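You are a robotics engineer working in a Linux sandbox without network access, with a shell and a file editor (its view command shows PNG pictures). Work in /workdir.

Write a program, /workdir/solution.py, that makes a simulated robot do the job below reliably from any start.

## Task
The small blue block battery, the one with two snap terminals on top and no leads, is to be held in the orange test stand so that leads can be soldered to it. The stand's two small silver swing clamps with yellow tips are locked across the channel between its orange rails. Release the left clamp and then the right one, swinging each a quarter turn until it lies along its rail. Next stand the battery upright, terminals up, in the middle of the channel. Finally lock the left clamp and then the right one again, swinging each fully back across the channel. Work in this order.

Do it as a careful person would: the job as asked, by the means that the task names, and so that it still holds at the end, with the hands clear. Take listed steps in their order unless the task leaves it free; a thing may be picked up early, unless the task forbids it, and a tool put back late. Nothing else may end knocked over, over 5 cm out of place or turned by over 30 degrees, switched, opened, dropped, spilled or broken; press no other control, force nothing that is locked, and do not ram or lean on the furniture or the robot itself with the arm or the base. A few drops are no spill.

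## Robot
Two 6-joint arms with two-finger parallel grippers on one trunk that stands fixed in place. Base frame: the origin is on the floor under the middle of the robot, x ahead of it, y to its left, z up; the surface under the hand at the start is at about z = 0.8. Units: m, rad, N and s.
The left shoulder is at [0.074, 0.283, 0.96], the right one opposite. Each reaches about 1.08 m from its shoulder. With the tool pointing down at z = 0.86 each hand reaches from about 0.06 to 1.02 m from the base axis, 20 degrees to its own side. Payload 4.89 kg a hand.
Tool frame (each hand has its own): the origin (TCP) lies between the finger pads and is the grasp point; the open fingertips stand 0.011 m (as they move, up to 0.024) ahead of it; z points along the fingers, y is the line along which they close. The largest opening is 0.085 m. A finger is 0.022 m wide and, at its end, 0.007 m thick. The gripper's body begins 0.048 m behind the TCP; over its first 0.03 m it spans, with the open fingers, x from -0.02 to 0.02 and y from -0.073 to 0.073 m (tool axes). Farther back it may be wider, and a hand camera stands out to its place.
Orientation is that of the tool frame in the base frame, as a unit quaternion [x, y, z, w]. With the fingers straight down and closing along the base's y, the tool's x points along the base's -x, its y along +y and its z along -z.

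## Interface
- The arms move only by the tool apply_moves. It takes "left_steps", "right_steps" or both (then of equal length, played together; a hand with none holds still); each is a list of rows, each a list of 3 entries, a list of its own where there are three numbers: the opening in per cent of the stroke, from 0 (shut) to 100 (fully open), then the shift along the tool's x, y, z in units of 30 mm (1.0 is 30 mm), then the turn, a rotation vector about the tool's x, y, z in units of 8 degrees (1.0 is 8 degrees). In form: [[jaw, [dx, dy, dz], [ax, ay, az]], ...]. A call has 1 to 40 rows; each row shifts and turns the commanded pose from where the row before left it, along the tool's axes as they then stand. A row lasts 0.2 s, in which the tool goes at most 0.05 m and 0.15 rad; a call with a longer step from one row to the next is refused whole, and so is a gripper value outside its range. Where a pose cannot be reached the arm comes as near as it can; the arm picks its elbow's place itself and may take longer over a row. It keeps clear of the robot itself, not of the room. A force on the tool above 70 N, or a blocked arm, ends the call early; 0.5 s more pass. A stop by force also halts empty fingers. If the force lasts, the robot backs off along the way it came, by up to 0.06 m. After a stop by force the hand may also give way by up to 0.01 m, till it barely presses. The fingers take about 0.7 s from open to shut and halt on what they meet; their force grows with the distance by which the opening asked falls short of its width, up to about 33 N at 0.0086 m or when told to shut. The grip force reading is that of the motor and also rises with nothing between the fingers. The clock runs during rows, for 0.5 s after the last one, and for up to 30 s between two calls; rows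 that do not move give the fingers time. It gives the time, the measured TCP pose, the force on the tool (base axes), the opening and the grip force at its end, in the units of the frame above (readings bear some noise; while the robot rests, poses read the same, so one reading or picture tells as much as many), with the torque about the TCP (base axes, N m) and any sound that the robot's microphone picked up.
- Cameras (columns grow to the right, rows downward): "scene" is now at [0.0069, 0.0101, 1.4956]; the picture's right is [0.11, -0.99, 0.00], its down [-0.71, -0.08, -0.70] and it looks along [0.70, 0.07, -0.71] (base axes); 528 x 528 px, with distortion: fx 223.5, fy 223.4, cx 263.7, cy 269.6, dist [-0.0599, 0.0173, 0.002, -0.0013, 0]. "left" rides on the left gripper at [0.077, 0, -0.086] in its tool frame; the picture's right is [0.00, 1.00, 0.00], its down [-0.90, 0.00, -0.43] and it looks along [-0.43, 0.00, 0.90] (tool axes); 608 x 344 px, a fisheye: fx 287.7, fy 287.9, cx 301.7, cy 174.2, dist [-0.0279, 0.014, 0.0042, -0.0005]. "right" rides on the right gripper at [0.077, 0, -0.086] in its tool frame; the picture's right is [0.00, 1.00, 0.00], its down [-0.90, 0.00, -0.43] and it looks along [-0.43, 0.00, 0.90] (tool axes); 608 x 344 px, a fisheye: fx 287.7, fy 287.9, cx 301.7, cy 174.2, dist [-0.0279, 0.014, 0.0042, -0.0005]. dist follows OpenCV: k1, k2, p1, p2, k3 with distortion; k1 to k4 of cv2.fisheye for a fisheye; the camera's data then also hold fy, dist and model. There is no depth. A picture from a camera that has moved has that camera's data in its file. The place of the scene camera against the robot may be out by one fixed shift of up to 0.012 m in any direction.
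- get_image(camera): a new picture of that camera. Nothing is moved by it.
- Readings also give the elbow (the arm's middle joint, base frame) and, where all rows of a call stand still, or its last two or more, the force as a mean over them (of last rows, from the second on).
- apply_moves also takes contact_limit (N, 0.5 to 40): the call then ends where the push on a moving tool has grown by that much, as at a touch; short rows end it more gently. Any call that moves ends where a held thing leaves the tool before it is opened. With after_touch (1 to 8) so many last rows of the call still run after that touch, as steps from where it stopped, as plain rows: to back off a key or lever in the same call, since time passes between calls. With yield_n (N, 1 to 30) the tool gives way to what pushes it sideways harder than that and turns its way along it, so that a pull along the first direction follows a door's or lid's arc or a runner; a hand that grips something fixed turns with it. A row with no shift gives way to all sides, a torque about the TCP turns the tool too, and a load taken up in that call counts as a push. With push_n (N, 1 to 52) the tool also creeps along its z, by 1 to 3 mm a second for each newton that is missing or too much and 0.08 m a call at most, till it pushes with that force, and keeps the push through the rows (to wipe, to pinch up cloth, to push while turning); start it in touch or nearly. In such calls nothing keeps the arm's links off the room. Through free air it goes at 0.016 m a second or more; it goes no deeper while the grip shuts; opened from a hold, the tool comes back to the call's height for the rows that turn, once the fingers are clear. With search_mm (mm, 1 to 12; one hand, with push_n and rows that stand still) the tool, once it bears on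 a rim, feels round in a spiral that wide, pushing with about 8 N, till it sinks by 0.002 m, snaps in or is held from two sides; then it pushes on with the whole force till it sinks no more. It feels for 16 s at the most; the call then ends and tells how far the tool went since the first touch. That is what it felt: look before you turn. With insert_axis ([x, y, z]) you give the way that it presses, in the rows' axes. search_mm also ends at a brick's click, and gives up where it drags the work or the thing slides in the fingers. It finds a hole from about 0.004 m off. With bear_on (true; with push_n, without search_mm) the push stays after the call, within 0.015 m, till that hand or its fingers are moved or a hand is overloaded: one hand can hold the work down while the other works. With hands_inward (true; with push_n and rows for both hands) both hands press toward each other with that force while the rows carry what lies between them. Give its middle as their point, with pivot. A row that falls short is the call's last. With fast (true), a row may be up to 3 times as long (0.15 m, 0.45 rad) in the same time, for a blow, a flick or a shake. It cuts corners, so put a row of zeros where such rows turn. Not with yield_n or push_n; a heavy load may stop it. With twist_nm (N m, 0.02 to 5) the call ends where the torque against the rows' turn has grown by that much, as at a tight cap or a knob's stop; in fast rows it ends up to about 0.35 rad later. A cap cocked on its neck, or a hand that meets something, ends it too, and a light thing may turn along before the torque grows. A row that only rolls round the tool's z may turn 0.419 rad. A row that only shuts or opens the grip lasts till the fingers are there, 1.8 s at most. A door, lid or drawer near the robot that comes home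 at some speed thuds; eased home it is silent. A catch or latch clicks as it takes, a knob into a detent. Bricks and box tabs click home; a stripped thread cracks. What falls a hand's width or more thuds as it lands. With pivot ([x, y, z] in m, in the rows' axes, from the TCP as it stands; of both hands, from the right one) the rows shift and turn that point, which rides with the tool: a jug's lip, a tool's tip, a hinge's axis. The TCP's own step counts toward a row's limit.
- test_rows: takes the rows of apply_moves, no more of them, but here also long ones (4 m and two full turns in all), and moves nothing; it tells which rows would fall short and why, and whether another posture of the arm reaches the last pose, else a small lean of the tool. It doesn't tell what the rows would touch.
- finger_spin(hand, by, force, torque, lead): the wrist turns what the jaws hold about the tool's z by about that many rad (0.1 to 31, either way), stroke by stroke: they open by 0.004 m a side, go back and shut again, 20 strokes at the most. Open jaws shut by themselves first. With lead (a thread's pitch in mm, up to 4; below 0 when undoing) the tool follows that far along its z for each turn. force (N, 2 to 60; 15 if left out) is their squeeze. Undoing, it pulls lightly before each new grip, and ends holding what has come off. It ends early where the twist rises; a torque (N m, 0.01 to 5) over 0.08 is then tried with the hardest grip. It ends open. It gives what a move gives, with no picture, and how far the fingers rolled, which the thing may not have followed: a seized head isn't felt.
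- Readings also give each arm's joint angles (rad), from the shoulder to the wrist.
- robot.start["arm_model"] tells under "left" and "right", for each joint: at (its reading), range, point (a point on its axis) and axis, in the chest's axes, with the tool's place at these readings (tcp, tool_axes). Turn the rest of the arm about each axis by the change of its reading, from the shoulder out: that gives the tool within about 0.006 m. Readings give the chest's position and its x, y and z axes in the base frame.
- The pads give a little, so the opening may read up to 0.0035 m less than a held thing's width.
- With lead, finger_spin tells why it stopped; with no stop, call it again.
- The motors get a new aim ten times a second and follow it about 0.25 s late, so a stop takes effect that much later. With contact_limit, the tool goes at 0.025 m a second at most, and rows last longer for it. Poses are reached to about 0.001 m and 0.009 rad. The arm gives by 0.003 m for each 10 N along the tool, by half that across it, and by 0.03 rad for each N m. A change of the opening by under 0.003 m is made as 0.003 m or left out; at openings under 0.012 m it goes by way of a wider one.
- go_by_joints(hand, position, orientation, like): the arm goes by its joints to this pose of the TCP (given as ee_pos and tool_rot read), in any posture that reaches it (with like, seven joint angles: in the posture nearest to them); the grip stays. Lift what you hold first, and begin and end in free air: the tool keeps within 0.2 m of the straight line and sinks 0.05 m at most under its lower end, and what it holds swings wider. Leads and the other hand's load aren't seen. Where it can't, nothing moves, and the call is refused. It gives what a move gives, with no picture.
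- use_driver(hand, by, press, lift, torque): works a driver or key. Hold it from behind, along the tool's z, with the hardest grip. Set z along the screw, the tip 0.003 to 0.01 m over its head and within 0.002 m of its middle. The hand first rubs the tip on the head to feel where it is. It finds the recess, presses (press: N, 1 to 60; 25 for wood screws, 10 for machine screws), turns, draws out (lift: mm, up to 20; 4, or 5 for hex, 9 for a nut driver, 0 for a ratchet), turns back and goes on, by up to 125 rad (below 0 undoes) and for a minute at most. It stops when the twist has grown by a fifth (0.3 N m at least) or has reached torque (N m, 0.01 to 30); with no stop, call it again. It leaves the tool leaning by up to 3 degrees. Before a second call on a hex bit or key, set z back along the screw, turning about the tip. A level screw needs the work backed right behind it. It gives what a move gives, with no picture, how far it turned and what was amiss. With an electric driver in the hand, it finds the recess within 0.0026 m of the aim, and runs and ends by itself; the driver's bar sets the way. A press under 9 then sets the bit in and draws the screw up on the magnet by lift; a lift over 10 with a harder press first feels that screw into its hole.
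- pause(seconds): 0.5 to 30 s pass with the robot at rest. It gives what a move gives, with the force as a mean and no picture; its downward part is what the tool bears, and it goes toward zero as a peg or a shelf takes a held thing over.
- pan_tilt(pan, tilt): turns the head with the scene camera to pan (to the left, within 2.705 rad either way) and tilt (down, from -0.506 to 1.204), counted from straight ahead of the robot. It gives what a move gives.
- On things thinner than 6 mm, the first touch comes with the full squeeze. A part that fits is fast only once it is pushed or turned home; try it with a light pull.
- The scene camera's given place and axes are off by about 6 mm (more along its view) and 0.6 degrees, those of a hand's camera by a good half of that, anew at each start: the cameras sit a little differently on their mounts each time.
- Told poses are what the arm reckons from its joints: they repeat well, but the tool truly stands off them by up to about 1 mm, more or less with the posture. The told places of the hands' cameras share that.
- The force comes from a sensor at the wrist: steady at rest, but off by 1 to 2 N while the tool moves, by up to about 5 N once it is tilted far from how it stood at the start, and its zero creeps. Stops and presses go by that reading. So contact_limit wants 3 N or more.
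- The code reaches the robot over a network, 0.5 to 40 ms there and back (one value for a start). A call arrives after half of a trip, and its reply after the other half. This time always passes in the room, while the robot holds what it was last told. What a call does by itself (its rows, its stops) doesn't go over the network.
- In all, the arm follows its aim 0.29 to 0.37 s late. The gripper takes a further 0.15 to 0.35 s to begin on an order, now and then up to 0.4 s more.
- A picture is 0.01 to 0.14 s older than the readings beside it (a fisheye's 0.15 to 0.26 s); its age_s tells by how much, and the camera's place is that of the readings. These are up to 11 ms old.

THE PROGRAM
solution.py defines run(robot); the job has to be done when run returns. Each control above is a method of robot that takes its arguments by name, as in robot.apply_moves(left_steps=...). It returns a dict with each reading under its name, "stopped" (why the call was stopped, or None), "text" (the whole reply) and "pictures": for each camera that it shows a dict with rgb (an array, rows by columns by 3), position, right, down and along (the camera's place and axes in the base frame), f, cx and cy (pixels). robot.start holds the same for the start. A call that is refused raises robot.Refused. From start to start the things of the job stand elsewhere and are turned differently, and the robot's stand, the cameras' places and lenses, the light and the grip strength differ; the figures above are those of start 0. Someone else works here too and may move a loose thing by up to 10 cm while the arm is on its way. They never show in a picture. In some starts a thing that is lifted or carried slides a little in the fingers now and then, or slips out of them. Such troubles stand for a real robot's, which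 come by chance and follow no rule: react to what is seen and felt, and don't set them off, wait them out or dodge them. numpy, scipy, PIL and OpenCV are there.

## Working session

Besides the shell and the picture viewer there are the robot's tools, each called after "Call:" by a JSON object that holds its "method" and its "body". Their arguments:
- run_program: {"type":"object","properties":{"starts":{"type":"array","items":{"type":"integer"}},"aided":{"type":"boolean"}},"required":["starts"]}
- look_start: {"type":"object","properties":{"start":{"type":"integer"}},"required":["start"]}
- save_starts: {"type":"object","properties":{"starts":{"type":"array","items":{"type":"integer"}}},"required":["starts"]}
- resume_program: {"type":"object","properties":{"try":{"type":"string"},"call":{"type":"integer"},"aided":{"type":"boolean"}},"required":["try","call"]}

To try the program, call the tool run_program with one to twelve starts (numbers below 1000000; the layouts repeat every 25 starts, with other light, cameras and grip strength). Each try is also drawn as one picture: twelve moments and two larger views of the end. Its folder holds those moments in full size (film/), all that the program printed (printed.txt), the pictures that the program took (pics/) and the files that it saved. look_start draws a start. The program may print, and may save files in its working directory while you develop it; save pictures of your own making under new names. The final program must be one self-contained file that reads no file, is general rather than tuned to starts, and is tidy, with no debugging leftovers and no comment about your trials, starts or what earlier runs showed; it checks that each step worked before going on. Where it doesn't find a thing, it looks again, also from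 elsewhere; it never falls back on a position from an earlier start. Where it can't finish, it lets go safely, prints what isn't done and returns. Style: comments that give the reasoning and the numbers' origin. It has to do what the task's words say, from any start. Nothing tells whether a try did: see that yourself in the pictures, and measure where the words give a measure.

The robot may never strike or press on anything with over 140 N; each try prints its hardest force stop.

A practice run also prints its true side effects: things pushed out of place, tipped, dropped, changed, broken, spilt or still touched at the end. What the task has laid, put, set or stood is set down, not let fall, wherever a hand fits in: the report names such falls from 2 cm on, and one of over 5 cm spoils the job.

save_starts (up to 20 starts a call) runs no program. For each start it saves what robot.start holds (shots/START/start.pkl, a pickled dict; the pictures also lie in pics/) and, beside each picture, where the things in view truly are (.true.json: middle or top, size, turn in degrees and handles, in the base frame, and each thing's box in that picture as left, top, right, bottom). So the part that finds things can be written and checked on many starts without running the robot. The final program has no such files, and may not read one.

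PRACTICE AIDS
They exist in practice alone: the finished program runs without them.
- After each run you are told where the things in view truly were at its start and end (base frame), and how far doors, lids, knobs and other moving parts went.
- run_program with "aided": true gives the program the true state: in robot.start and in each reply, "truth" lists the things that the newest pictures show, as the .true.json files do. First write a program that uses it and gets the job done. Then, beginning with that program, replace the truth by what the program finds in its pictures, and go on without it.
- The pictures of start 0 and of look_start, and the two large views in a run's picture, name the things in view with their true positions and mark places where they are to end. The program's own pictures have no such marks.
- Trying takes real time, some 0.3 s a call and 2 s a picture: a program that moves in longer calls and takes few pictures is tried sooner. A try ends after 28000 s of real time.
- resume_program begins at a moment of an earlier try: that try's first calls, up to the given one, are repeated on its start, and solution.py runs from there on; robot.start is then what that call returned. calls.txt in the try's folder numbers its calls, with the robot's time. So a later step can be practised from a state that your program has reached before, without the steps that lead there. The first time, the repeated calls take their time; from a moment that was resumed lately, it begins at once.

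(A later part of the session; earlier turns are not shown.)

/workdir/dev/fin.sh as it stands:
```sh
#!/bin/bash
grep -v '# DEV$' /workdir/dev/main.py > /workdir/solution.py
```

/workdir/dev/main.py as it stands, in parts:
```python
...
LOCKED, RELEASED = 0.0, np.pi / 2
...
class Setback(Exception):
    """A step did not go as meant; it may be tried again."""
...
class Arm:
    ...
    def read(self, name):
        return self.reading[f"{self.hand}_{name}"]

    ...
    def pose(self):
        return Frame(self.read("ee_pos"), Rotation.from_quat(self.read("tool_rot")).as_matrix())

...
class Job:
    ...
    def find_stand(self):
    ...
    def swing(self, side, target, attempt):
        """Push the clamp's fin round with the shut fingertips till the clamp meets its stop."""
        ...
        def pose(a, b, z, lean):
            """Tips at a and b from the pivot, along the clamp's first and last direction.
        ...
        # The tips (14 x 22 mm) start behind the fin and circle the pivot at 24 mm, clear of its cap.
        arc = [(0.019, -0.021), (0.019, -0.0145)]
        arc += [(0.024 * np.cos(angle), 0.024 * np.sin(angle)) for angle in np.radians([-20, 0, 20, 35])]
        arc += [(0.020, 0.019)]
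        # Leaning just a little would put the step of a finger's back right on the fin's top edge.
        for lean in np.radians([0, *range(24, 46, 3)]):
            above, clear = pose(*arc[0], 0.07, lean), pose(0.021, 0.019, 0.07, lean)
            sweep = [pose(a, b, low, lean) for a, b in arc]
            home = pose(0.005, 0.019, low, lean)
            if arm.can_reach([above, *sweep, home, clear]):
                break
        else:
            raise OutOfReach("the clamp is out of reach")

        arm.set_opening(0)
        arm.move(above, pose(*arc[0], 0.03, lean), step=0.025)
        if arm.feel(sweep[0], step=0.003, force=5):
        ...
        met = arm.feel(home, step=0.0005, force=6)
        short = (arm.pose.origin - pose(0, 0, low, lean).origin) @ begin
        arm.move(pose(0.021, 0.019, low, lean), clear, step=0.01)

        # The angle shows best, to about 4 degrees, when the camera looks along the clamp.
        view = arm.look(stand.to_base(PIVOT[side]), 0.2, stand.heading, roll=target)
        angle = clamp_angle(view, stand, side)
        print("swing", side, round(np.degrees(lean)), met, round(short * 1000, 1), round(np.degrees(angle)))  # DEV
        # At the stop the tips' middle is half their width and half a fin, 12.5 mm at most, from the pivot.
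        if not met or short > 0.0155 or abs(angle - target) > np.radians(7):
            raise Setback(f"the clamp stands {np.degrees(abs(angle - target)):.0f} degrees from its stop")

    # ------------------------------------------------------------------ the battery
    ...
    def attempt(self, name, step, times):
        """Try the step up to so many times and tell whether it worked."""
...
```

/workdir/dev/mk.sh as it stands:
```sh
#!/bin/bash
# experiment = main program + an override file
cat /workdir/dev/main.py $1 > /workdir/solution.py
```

View /tmp/m.png

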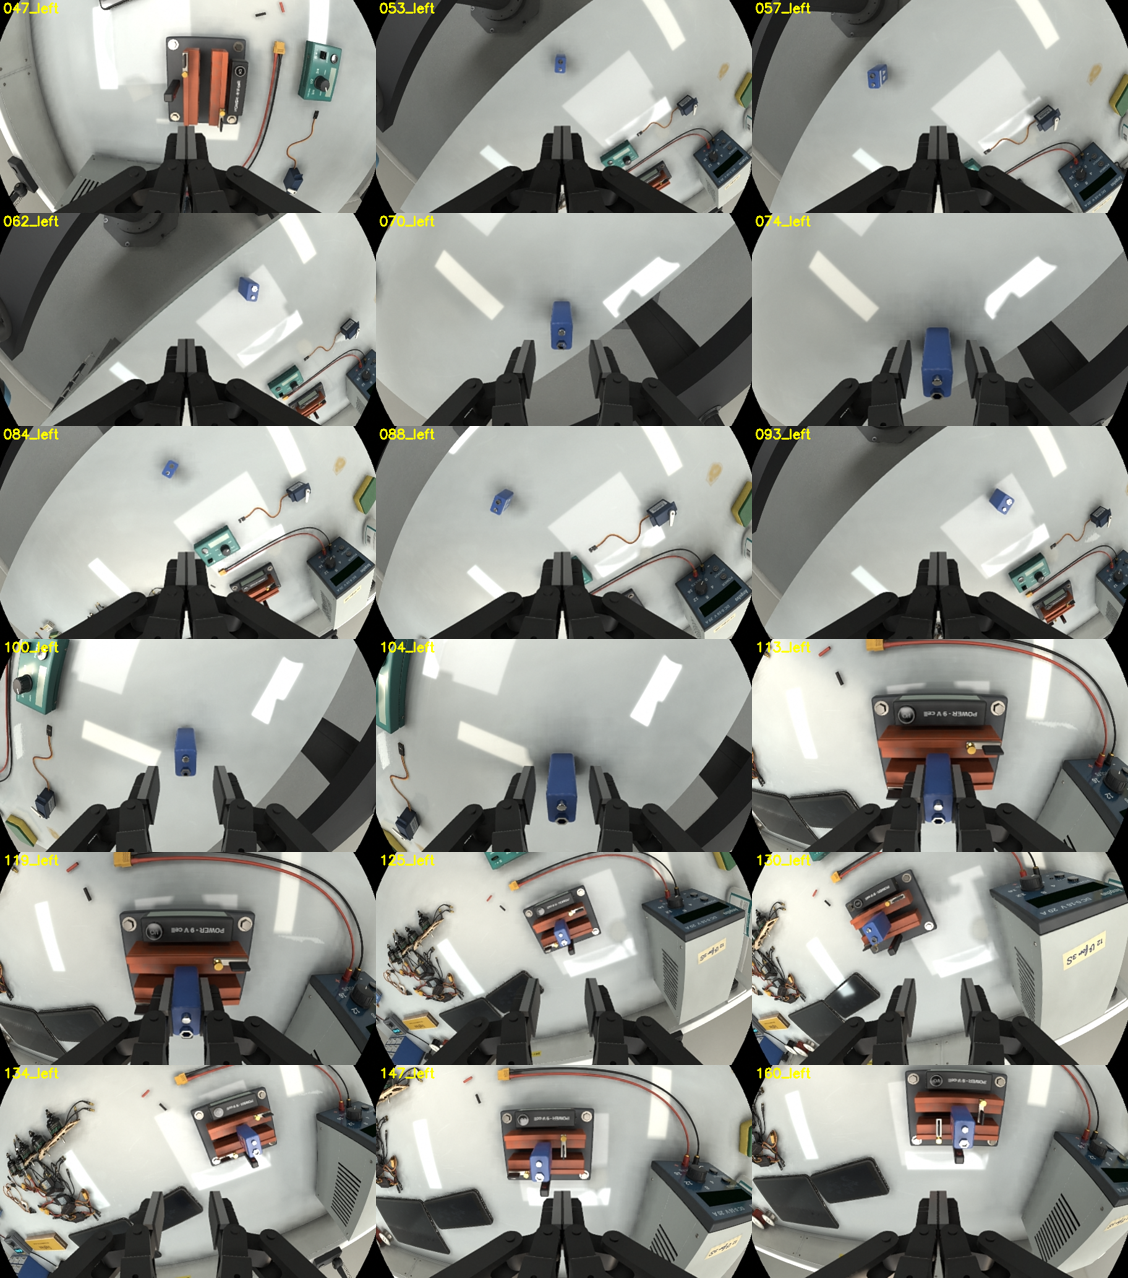

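Call:
{"method": "run_program", "body": {"starts": [223,224,200,203,221,212]}}

```text
start 223: the program ran to its end; ended at 177 s after 118 calls; force stops 0; side effects: none; picture: runs/027_start223/film.png
truly, at the start (base frame, m): right stand clamp middle [0.741, -0.282, 0.848], turned to 90.0 degrees (shut 0.0, open 90.0); block battery middle [0.391, -0.526, 0.824], turned -83.0 degrees; test stand channel top [0.73, -0.26, 0.84], turned -90.0 degrees; servo horn middle [0.551, -0.074, 0.84], turned to -31.0 degrees (shut -60.0, open 60.0); tester power key middle [0.547, -0.314, 0.823], slid to -0.0 (shut 0.0, open 0.002); servo middle [0.545, -0.08, 0.819], turned -90.0 degrees; throttle knob middle [0.567, -0.277, 0.829], turned to 0.0 degrees (shut 0.0, open 240.0); first motor phase a bullet plug middle [0.597, -0.462, 0.803], turned -47.0 degrees; servo tester middle [0.56, -0.29, 0.815], turned -90.0 degrees; first motor phase b bullet plug middle [0.607, -0.467, 0.803], turned -42.0 degrees; motor lead middle [0.599, -0.518, 0.809]; first motor bell middle [0.593, -0.541, 0.815], turned to -0.0 degrees (shut 0.0, open 360.0); motor lead middle [0.604, -0.521, 0.812]; motor lead middle [0.608, -0.53, 0.814]; first brushless motor middle [0.613, -0.54, 0.817], turned -85.0 degrees; supply lead socket middle [0.632, -0.311, 0.804], turned 0.0 degrees
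truly, at the end (base frame, m): left stand clamp middle [0.719, -0.239, 0.848], turned to 90.0 degrees (shut 0.0, open 90.0); right stand clamp middle [0.741, -0.282, 0.848], turned to 90.0 degrees (shut 0.0, open 90.0); block battery middle [0.73, -0.259, 0.864], turned 180.0 degrees; test stand channel top [0.73, -0.26, 0.84], turned -90.0 degrees; tester power key middle [0.547, -0.314, 0.823], slid to -0.0 (shut 0.0, open 0.002); throttle knob middle [0.567, -0.277, 0.829], turned to 0.0 degrees (shut 0.0, open 240.0); servo tester middle [0.56, -0.29, 0.815], turned -90.0 degrees; first motor phase a bullet plug middle [0.597, -0.462, 0.803], turned -47.0 degrees; first motor bell middle [0.593, -0.541, 0.815], turned to -0.0 degrees (shut 0.0, open 360.0); motor lead middle [0.599, -0.518, 0.809]; motor lead middle [0.604, -0.521, 0.812]; first motor phase b bullet plug middle [0.607, -0.467, 0.803], turned -42.0 degrees; motor lead middle [0.608, -0.53, 0.814]; first brushless motor middle [0.613, -0.54, 0.817], turned -85.0 degrees
truly, parts that move: right stand clamp turns from 0 (shut) to 90 (open) degrees: 90 at the start, -0 to 90 on the way, 90 at the end; servo horn turns from -60 (shut) to 60 (open) degrees: -31 at the start, -31 to -31 on the way, -31 at the end; tester power key slides from 0 (shut) to 2 (open) mm: -0 at the start, -0 to -0 on the way, -0 at the end; throttle knob turns from 0 (shut) to 240 (open) degrees: 0 at the start, 0 to 0 on the way, 0 at the end; first motor bell turns from 0 (shut) to 360 (open) degrees: -0 at the start, -0 to -0 on the way, -0 at the end; second motor bell turns from 0 (shut) to 360 (open) degrees: -0.5 at the start, -0.5 to -0.5 on the way, -0.5 at the end; tachometer power key slides from 0 (shut) to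 2 (open) mm: -0 at the start, -0 to -0 on the way, -0 at the end; voltage knob turns from 0 (shut) to 240 (open) degrees: 0 at the start, 0 to 0 on the way, 0 at the end
Done: find the stand.
Done: release the left clamp.
Done: release the right clamp.
Done: stand the battery in the channel.
Done: lock the left clamp.
Done: lock the right clamp.
Done: see that the battery still stands.
The battery stands in the stand, both clamps locked.

start 224: the program ran to its end; ended at 197 s after 128 calls; force stops 0; side effects: none; picture: runs/027_start224/film.png
truly, at the start (base frame, m): left stand clamp middle [0.869, 0.011, 0.848], turned to 90.0 degrees (shut 0.0, open 90.0); right stand clamp middle [0.891, -0.032, 0.848], turned to 90.0 degrees (shut 0.0, open 90.0); block battery middle [0.433, 0.106, 0.824], turned 73.0 degrees; test stand channel top [0.88, -0.01, 0.84], turned -90.0 degrees; servo horn middle [0.701, 0.176, 0.84], turned to -31.0 degrees (shut -60.0, open 60.0); servo middle [0.695, 0.17, 0.819], turned -90.0 degrees; servo lead middle [0.703, 0.096, 0.801]; first motor bell middle [0.743, -0.291, 0.815], turned to -0.0 degrees (shut 0.0, open 360.0); supply power key middle [0.898, 0.247, 0.876], slid to -0.0 (shut 0.0, open 0.002); voltage knob middle [0.893, 0.188, 0.864], turned to 0.0 degrees (shut 0.0, open 240.0); motor lead middle [0.758, -0.28, 0.814]; first brushless motor middle [0.763, -0.29, 0.817], turned -85.0 degrees; motor lead middle [0.754, -0.271, 0.812]; second motor bell middle [0.748, -0.356, 0.815], turned to -0.5 degrees (shut 0.0, open 360.0); motor lead middle [0.749, -0.268, 0.809]; supply lead middle [0.801, 0.106, 0.805]
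truly, at the end (base frame, m): left stand clamp middle [0.869, 0.011, 0.848], turned to 90.0 degrees (shut 0.0, open 90.0); right stand clamp middle [0.891, -0.032, 0.848], turned to 90.0 degrees (shut 0.0, open 90.0); block battery middle [0.878, -0.011, 0.864], turned 1.0 degrees; test stand channel top [0.88, -0.01, 0.84], turned -90.0 degrees
truly, parts that move: left stand clamp turns from 0 (shut) to 90 (open) degrees: 90 at the start, -0 to 90 on the way, 90 at the end; right stand clamp turns from 0 (shut) to 90 (open) degrees: 90 at the start, -0 to 90 on the way, 90 at the end; servo horn turns from -60 (shut) to 60 (open) degrees: -31 at the start, -31 to -31 on the way, -31 at the end; first motor bell turns from 0 (shut) to 360 (open) degrees: -0 at the start, -0 to -0 on the way, -0 at the end; supply power key slides from 0 (shut) to 2 (open) mm: -0 at the start, -0 to -0 on the way, -0 at the end; voltage knob turns from 0 (shut) to 240 (open) degrees: 0 at the start, 0 to 0 on the way, 0 at the end; second motor bell turns from 0 (shut) to 360 (open) degrees: -0.5 at the start, -0.5 to -0.5 on the way, -0.5 at the end; third motor bell turns from 0 (shut) to 360 (open) degrees: -0 at the start, -0 to -0 on the way, -0 at the end
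Done: find the stand.
Done: release the left clamp.
Setback (release the right clamp): the clamp stands 0 degrees from its stop.
Done: release the right clamp.
Done: stand the battery in the channel.
Done: lock the left clamp.
Done: lock the right clamp.
Done: see that the battery still stands.
The battery stands in the stand, both clamps locked.

start 200: the program ran to its end; ended at 172 s after 118 calls; force stops 0; side effects: none; picture: runs/027_start200/film.png
truly, at the start (base frame, m): left stand clamp middle [0.769, 0.212, 0.848], turned to 90.0 degrees (shut 0.0, open 90.0); right stand clamp middle [0.791, 0.168, 0.848], turned to 90.0 degrees (shut 0.0, open 90.0); block battery middle [0.344, 0.102, 0.824], turned 62.0 degrees; test stand channel top [0.78, 0.19, 0.84], turned -90.0 degrees; servo horn middle [0.601, 0.376, 0.84], turned to -31.0 degrees (shut -60.0, open 60.0); second motor bell middle [0.648, -0.156, 0.815], turned to -0.5 degrees (shut 0.0, open 360.0); first motor bell middle [0.643, -0.091, 0.815], turned to -0.0 degrees (shut 0.0, open 360.0); third motor bell middle [0.641, -0.214, 0.815], turned to -0.0 degrees (shut 0.0, open 360.0); second brushless motor middle [0.667, -0.15, 0.816], turned -71.0 degrees; first brushless motor middle [0.663, -0.09, 0.817], turned -85.0 degrees; servo middle [0.595, 0.37, 0.819], turned -90.0 degrees; third brushless motor middle [0.66, -0.212, 0.816], turned -85.0 degrees; motor lead middle [0.654, -0.071, 0.812]; motor lead middle [0.649, -0.068, 0.809]; fourth motor bell middle [0.651, -0.254, 0.814], turned to 0.1 degrees (shut 0.0, open 360.0); servo lead middle [0.603, 0.296, 0.801]
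truly, at the end (base frame, m): left stand clamp middle [0.769, 0.211, 0.848], turned to 90.0 degrees (shut 0.0, open 90.0); right stand clamp middle [0.791, 0.169, 0.848], turned to 90.0 degrees (shut 0.0, open 90.0); block battery middle [0.781, 0.189, 0.864], turned 0.0 degrees; test stand channel top [0.78, 0.19, 0.84], turned -90.0 degrees; servo horn middle [0.601, 0.376, 0.84], turned to -31.0 degrees (shut -60.0, open 60.0); servo middle [0.595, 0.37, 0.819], turned -90.0 degrees
truly, parts that move: left stand clamp turns from 0 (shut) to 90 (open) degrees: 90 at the start, -0 to 90 on the way, 90 at the end; right stand clamp turns from 0 (shut) to 90 (open) degrees: 90 at the start, -0 to 90 on the way, 90 at the end; servo horn turns from -60 (shut) to 60 (open) degrees: -31 at the start, -31 to -31 on the way, -31 at the end; second motor bell turns from 0 (shut) to 360 (open) degrees: -0.5 at the start, -0.5 to -0.5 on the way, -0.5 at the end; first motor bell turns from 0 (shut) to 360 (open) degrees: -0 at the start, -0 to -0 on the way, -0 at the end; third motor bell turns from 0 (shut) to 360 (open) degrees: -0 at the start, -0 to -0 on the way, -0 at the end; fourth motor bell turns from 0 (shut) to 360 (open) degrees: 0.1 at the start, 0.1 to 0.1 on the way, 0.1 at the end; throttle knob turns from 0 (shut) to 240 (open) degrees: 0 at the start, 0 to 0 on the way, 0 at the end
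Done: find the stand.
Done: release the left clamp.
Done: release the right clamp.
Done: stand the battery in the channel.
Done: lock the left clamp.
Done: lock the right clamp.
Done: see that the battery still stands.
The battery stands in the stand, both clamps locked.

start 203: the program ran to its end; ended at 290 s after 211 calls; force stops 0; side effects: none; picture: runs/027_start203/film.png
truly, at the start (base frame, m): left stand clamp middle [0.411, -1.17, 0.848], turned to 90.0 degrees (shut 0.0, open 90.0); right stand clamp middle [0.368, -1.191, 0.848], turned to 90.0 degrees (shut 0.0, open 90.0); block battery middle [0.156, -0.795, 0.824], turned -13.0 degrees; test stand channel top [0.39, -1.18, 0.84], turned 180.0 degrees
truly, at the end (base frame, m): left stand clamp middle [0.411, -1.17, 0.848], turned to 90.0 degrees (shut 0.0, open 90.0); right stand clamp middle [0.368, -1.191, 0.848], turned to 90.0 degrees (shut 0.0, open 90.0); block battery middle [0.39, -1.179, 0.864], turned -90.0 degrees; test stand channel top [0.39, -1.18, 0.84], turned 180.0 degrees
truly, parts that move: left stand clamp turns from 0 (shut) to 90 (open) degrees: 90 at the start, -0 to 90 on the way, 90 at the end; right stand clamp turns from 0 (shut) to 90 (open) degrees: 90 at the start, -0 to 90 on the way, 90 at the end; throttle knob turns from 0 (shut) to 240 (open) degrees: 0 at the start, 0 to 0 on the way, 0 at the end; first motor bell turns from 0 (shut) to 360 (open) degrees: -0 at the start, -0 to -0 on the way, -0 at the end; tachometer power key slides from 0 (shut) to 2 (open) mm: -0 at the start, -0 to -0 on the way, -0 at the end; voltage knob turns from 0 (shut) to 240 (open) degrees: 0 at the start, 0 to 0 on the way, 0 at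 the end; tester power key slides from 0 (shut) to 2 (open) mm: -0 at the start, -0 to -0 on the way, -0 at the end; supply power key slides from 0 (shut) to 2 (open) mm: -0 at the start, -0 to -0 on the way, -0 at the end
Done: find the stand.
Done: release the left clamp.
Done: release the right clamp.
Setback (stand the battery in the channel): stopped in row 6 (right hand): the held thing left the tool; the commanded pose is now the measured one.
Done: stand the battery in the channel.
Done: lock the left clamp.
Done: lock the right clamp.
Done: see that the battery still stands.
The battery stands in the stand, both clamps locked.

start 221: the program ran to its end; ended at 193 s after 128 calls; force stops 0; side effects: none; picture: runs/027_start221/film.png
truly, at the start (base frame, m): block battery middle [0.706, 0.564, 0.824], turned 94.0 degrees
truly, at the end (base frame, m): left stand clamp middle [0.748, 0.976, 0.848], turned to 90.0 degrees (shut 0.0, open 90.0); right stand clamp middle [0.793, 0.961, 0.848], turned to 90.0 degrees (shut 0.0, open 90.0); block battery middle [0.771, 0.969, 0.864], turned 45.0 degrees; test stand channel top [0.771, 0.969, 0.84], turned -45.0 degrees
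truly, parts that move: throttle knob turns from 0 (shut) to 240 (open) degrees: 0 at the start, 0 to 0 on the way, 0 at the end; voltage knob turns from 0 (shut) to 240 (open) degrees: 0 at the start, 0 to 0 on the way, 0 at the end; tester power key slides from 0 (shut) to 2 (open) mm: -0 at the start, -0 to -0 on the way, -0 at the end; supply power key slides from 0 (shut) to 2 (open) mm: -0 at the start, -0 to -0 on the way, -0 at the end; servo horn turns from -60 (shut) to 60 (open) degrees: -31 at the start, -31 to -31 on the way, -31 at the end; supply output key slides from 0 (shut) to 2 (open) mm: -0 at the start, -0 to -0 on the way, -0 at the end; left stand clamp turns from 0 (shut) to 90 (open) degrees: 90 at the start, -0 to 90 on the way, 90 at the end; right stand clamp turns from 0 (shut) to 90 (open) degrees: 90 at the start, -0 to 90 on the way, 90 at the end
Done: find the stand.
Done: release the left clamp.
Done: release the right clamp.
Done: stand the battery in the channel.
Done: lock the left clamp.
Done: lock the right clamp.
Done: see that the battery still stands.
The battery stands in the stand, both clamps locked.

start 212: the program ran to its end; ended at 177 s after 130 calls; force stops 0; side effects: none; picture: runs/027_start212/film.png
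truly, at the start (base frame, m): left stand clamp middle [0.669, 0.112, 0.848], turned to 90.0 degrees (shut 0.0, open 90.0); right stand clamp middle [0.691, 0.068, 0.848], turned to 90.0 degrees (shut 0.0, open 90.0); block battery middle [0.286, -0.216, 0.824], turned 136.0 degrees; test stand channel top [0.68, 0.09, 0.84], turned -90.0 degrees; first brushless motor middle [0.563, -0.19, 0.817], turned -85.0 degrees; first motor bell middle [0.543, -0.191, 0.815], turned to -0.0 degrees (shut 0.0, open 360.0); motor lead middle [0.558, -0.18, 0.814]; motor lead middle [0.554, -0.171, 0.812]; motor lead middle [0.549, -0.168, 0.809]; second brushless motor middle [0.567, -0.25, 0.816], turned -71.0 degrees; second motor bell middle [0.548, -0.256, 0.815], turned to -0.5 degrees (shut 0.0, open 360.0); first motor phase c bullet plug middle [0.546, -0.143, 0.803], turned 76.0 degrees; second propeller washer middle [0.524, -0.264, 0.813], turned -72.0 degrees; first motor phase b bullet plug middle [0.557, -0.117, 0.803], turned -42.0 degrees; first motor phase a bullet plug middle [0.547, -0.112, 0.803], turned -47.0 degrees; voltage knob middle [0.693, 0.288, 0.864], turned to 0.0 degrees (shut 0.0, open 240.0)
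truly, at the end (base frame, m): left stand clamp middle [0.669, 0.111, 0.848], turned to 90.0 degrees (shut 0.0, open 90.0); right stand clamp middle [0.691, 0.068, 0.848], turned to 90.0 degrees (shut 0.0, open 90.0); block battery middle [0.68, 0.091, 0.864], turned 0.0 degrees; test stand channel top [0.68, 0.09, 0.84], turned -90.0 degrees; servo horn middle [0.501, 0.276, 0.84], turned to -31.0 degrees (shut -60.0, open 60.0); servo middle [0.495, 0.27, 0.819], turned -90.0 degrees; supply power key middle [0.698, 0.347, 0.876], slid to -0.0 (shut 0.0, open 0.002); sponge middle [0.63, 0.51, 0.816]
truly, parts that move: left stand clamp turns from 0 (shut) to 90 (open) degrees: 90 at the start, -0 to 90 on the way, 90 at the end; right stand clamp turns from 0 (shut) to 90 (open) degrees: 90 at the start, -0 to 90 on the way, 90 at the end; first motor bell turns from 0 (shut) to 360 (open) degrees: -0 at the start, -0 to -0 on the way, -0 at the end; second motor bell turns from 0 (shut) to 360 (open) degrees: -0.5 at the start, -0.5 to -0.5 on the way, -0.5 at the end; voltage knob turns from 0 (shut) to 240 (open) degrees: 0 at the start, 0 to 0 on the way, 0 at the end; supply power key slides from 0 (shut) to 2 (open) mm: -0 at the start, -0 to -0 on the way, -0 at the end; servo horn turns from -60 (shut) to 60 (open) degrees: -31 at the start, -31 to -31 on the way, -31 at the end; supply output key slides from 0 (shut) to 2 (open) mm: -0 at the start, -0 to -0 on the way, -0 at the end
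Done: find the stand.
Done: release the left clamp.
Done: release the right clamp.
Done: stand the battery in the channel.
Done: lock the left clamp.
Done: lock the right clamp.
Done: see that the battery still stands.
The battery stands in the stand, both clamps locked.
```

```bash
cd /workdir/dev; grep -h "^swing" ../runs/0[12]*/printed.txt | awk '{print $2,$3,$4,$5,$6}' | sort -k1,1 -k2,2n -k4,4n | awk '{k=$1" lean"$2" ang"($5>45?"rel":"lock"); a[k]=a[k]" "$4($3=="True"?"":"!")} END{for(k in a)print k":"a[k]}' | sort
cat > ovsw.py <<'E'


def run(robot):
    job = Job(robot)
    job.attempt("stand", lambda _: job.find_stand(), 3)
    job.attempt("l", lambda n: job.swing("left", RELEASED, n), 3)
    job.attempt("r", lambda n: job.swing("right", RELEASED, n), 3)
E
./mk.sh ovsw.py
```

```text
left lean0 anglock: 11.6 11.6 11.7 11.8 11.8 12.0 12.0 12.1 12.7 12.7 12.9
left lean0 angrel: 11.9 12.0 12.4 12.4 12.4 12.4 12.5 12.6 12.9 13.0 13.0 13.0 13.1 13.1 13.3 13.3 13.3 13.4 13.4 13.4 13.6 13.7
left lean24 anglock: 11.5 11.6 12.2 12.5 12.6 12.6
left lean24 angrel: 13.3 13.5 13.7 13.7 13.7 13.8 14.0 14.1 14.5 14.5
right lean0 anglock: 11.6 11.6 12.2 12.3 12.4 12.4 12.5 12.6 12.6
right lean0 angrel: 12.5 12.8 12.8 12.9 12.9 13.1 13.2 13.4 13.4 13.4 13.7 13.7 13.8 13.8 13.9 13.9 13.9 14.0 14.0 14.1 14.2 14.5
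right lean24 anglock: 11.6 11.6 12.0 12.3 12.4 12.7
right lean24 angrel: 9.6 9.6 9.8 9.8
right lean27 angrel: 8.1 9.1 9.2 9.5 9.7 10.1
right lean36 anglock: 11.8
right lean39 anglock: 11.7
```

Call:
{"method": "run_program", "body": {"starts": [224], "aided": true}}

```text
start 224: the program ran to its end; ended at 63 s after 39 calls; force stops 0; side effects: none; picture: runs/028_start224/film.png
truly, at the start (base frame, m): left stand clamp middle [0.869, 0.011, 0.848], turned to 90.0 degrees (shut 0.0, open 90.0); right stand clamp middle [0.891, -0.032, 0.848], turned to 90.0 degrees (shut 0.0, open 90.0); block battery middle [0.433, 0.106, 0.824], turned 73.0 degrees; test stand channel top [0.88, -0.01, 0.84], turned -90.0 degrees; servo horn middle [0.701, 0.176, 0.84], turned to -31.0 degrees (shut -60.0, open 60.0); servo middle [0.695, 0.17, 0.819], turned -90.0 degrees; servo lead middle [0.703, 0.096, 0.801]; first motor bell middle [0.743, -0.291, 0.815], turned to -0.0 degrees (shut 0.0, open 360.0); supply power key middle [0.898, 0.247, 0.876], slid to -0.0 (shut 0.0, open 0.002); voltage knob middle [0.893, 0.188, 0.864], turned to 0.0 degrees (shut 0.0, open 240.0); motor lead middle [0.758, -0.28, 0.814]; first brushless motor middle [0.763, -0.29, 0.817], turned -85.0 degrees; motor lead middle [0.754, -0.271, 0.812]; second motor bell middle [0.748, -0.356, 0.815], turned to -0.5 degrees (shut 0.0, open 360.0); motor lead middle [0.749, -0.268, 0.809]; supply lead middle [0.801, 0.106, 0.805]
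truly, at the end (base frame, m): left stand clamp middle [0.859, 0.022, 0.848], turned to -0.0 degrees (shut 0.0, open 90.0); right stand clamp middle [0.901, -0.042, 0.848], turned to -0.0 degrees (shut 0.0, open 90.0); block battery middle [0.433, 0.106, 0.824], turned 73.0 degrees; test stand channel top [0.88, -0.01, 0.84], turned -90.0 degrees; tachometer power key middle [0.84, -0.034, 0.834], slid to -0.0 (shut 0.0, open 0.002); supply lead socket middle [0.782, -0.062, 0.804], turned 0.0 degrees; supply lead middle [0.807, 0.093, 0.805]; insulation offcut middle [0.81, -0.105, 0.802], turned 20.0 degrees; supply lead middle [0.801, 0.106, 0.805]; throttle knob middle [0.716, -0.027, 0.829], turned to 0.0 degrees (shut 0.0, open 240.0); voltage knob middle [0.893, 0.188, 0.864], turned to 0.0 degrees (shut 0.0, open 240.0); insulation offcut middle [0.78, -0.12, 0.802], turned -70.0 degrees; servo tester middle [0.71, -0.04, 0.815], turned -90.0 degrees; tester power key middle [0.697, -0.064, 0.823], slid to -0.0 (shut 0.0, open 0.002); servo plug middle [0.69, 0.033, 0.801], turned 180.0 degrees; servo lead middle [0.703, 0.096, 0.801]
truly, parts that move: left stand clamp turns from 0 (shut) to 90 (open) degrees: 90 at the start, -0 to 90 on the way, -0 at the end; right stand clamp turns from 0 (shut) to 90 (open) degrees: 90 at the start, -0 to 90 on the way, -0 at the end; servo horn turns from -60 (shut) to 60 (open) degrees: -31 at the start, -31 to -31 on the way, -31 at the end; first motor bell turns from 0 (shut) to 360 (open) degrees: -0 at the start, -0 to -0 on the way, -0 at the end; supply power key slides from 0 (shut) to 2 (open) mm: -0 at the start, -0 to -0 on the way, -0 at the end; voltage knob turns from 0 (shut) to 240 (open) degrees: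 0 at the start, 0 to 0 on the way, 0 at the end; second motor bell turns from 0 (shut) to 360 (open) degrees: -0.5 at the start, -0.5 to -0.5 on the way, -0.5 at the end; third motor bell turns from 0 (shut) to 360 (open) degrees: -0 at the start, -0 to -0 on the way, -0 at the end
stand right [ 0.8797 -0.0104  0.8392] 0.1
Done: stand.
swing left 24 True 14.2 90
Done: l.
swing right 24 True 9.3 90
Done: r.
```

```bash
cd /workdir; awk '{printf "%s %.1f %s | ", $1, $2-p, $4; p=$2; if(NR%6==0)print ""}' runs/027_start224/calls.txt | head -10; echo; awk '{printf "%s %.1f %s | ", $1, $2-p, $4; p=$2; if(NR%6==0)print ""}' runs/028_start224/calls.txt
```

```text
1 6.6 apply_moves | 2 0.1 test_rows | 3 3.7 apply_moves | 4 1.0 pause | 5 0.0 get_image | 6 1.3 test_rows | 
7 2.3 apply_moves | 8 1.0 pause | 9 0.1 get_image | 10 0.0 test_rows | 11 2.7 apply_moves | 12 1.0 pause | 
13 0.1 get_image | 14 0.1 test_rows | 15 4.7 apply_moves | 16 1.0 pause | 17 0.0 get_image | 18 0.6 test_rows | 
19 1.6 apply_moves | 20 1.5 apply_moves | 21 2.2 apply_moves | 22 4.1 apply_moves | 23 3.5 apply_moves | 24 2.3 apply_moves | 
25 0.0 test_rows | 26 1.1 apply_moves | 27 1.0 pause | 28 0.0 get_image | 29 0.3 test_rows | 30 0.9 apply_moves | 
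31 1.7 apply_moves | 32 2.2 apply_moves | 33 4.1 apply_moves | 34 6.7 apply_moves | 35 2.4 apply_moves | 36 0.1 test_rows | 
37 1.1 apply_moves | 38 1.0 pause | 39 0.0 get_image | 40 1.4 apply_moves | 41 0.1 test_rows | 42 0.9 apply_moves | 
43 1.6 apply_moves | 44 2.3 apply_moves | 45 4.1 apply_moves | 46 5.9 apply_moves | 47 2.5 apply_moves | 48 0.1 test_rows | 
49 1.2 apply_moves | 50 1.0 pause | 51 0.0 get_image | 52 0.3 test_rows | 53 3.2 apply_moves | 54 1.0 pause | 
55 0.1 get_image | 56 0.2 test_rows | 57 1.2 apply_moves | 58 1.1 pause | 59 0.0 get_image | 60 0.0 test_rows | 

1 6.4 apply_moves | 2 0.1 test_rows | 3 2.8 apply_moves | 4 1.0 pause | 5 0.1 get_image | 6 1.2 test_rows | 
7 1.5 apply_moves | 8 1.0 pause | 9 0.1 get_image | 10 0.0 test_rows | 11 2.7 apply_moves | 12 1.0 pause | 
13 0.0 get_image | 14 0.1 test_rows | 15 4.7 apply_moves | 16 1.0 pause | 17 0.1 get_image | 18 0.5 test_rows | 
19 1.9 apply_moves | 20 1.6 apply_moves | 21 2.2 apply_moves | 22 4.1 apply_moves | 23 4.1 apply_moves | 24 2.3 apply_moves | 
25 0.1 test_rows | 26 1.0 apply_moves | 27 1.0 pause | 28 0.1 get_image | 29 0.3 test_rows | 30 0.8 apply_moves | 
31 1.7 apply_moves | 32 2.3 apply_moves | 33 4.0 apply_moves | 34 6.5 apply_moves | 35 2.5 apply_moves | 36 0.1 test_rows | 
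37 1.0 apply_moves | 38 1.1 pause | 39 0.0 get_image | 
```

```bash
cd /workdir/dev; python - <<'E'
s=open('main.py').read()
def rep(a,b):
    global s
    assert s.count(a)==1,(s.count(a),a)
    s=s.replace(a,b)
rep("home = pose(0.005, 0.019, low, lean)","home = pose(0.002, 0.019, low, lean)")
rep("""        # At the stop the tips' middle is half their width and half a fin, 12.5 mm at most, from the pivot.
        if not met or short > 0.0155 or abs(angle - target) > np.radians(7):
            raise Setback(f"the clamp stands {np.degrees(abs(angle - target)):.0f} degrees from its stop")
""","""        if abs(angle - target) > np.radians(7):
            raise Setback(f"the clamp stands {np.degrees(abs(angle - target)):.0f} degrees from its stop")
        # At the stop the tips' middle is half their width and half a fin, 12.5 mm, from the pivot;
        # 4 mm more allow for the fingers' stepped backs and the error of the stand's place.
        if not met or short > 0.0165:
            raise Setback("the clamp's stop was not felt")
""")
open('main.py','w').write(s)
E
./fin.sh
```

```text
(no output)
```

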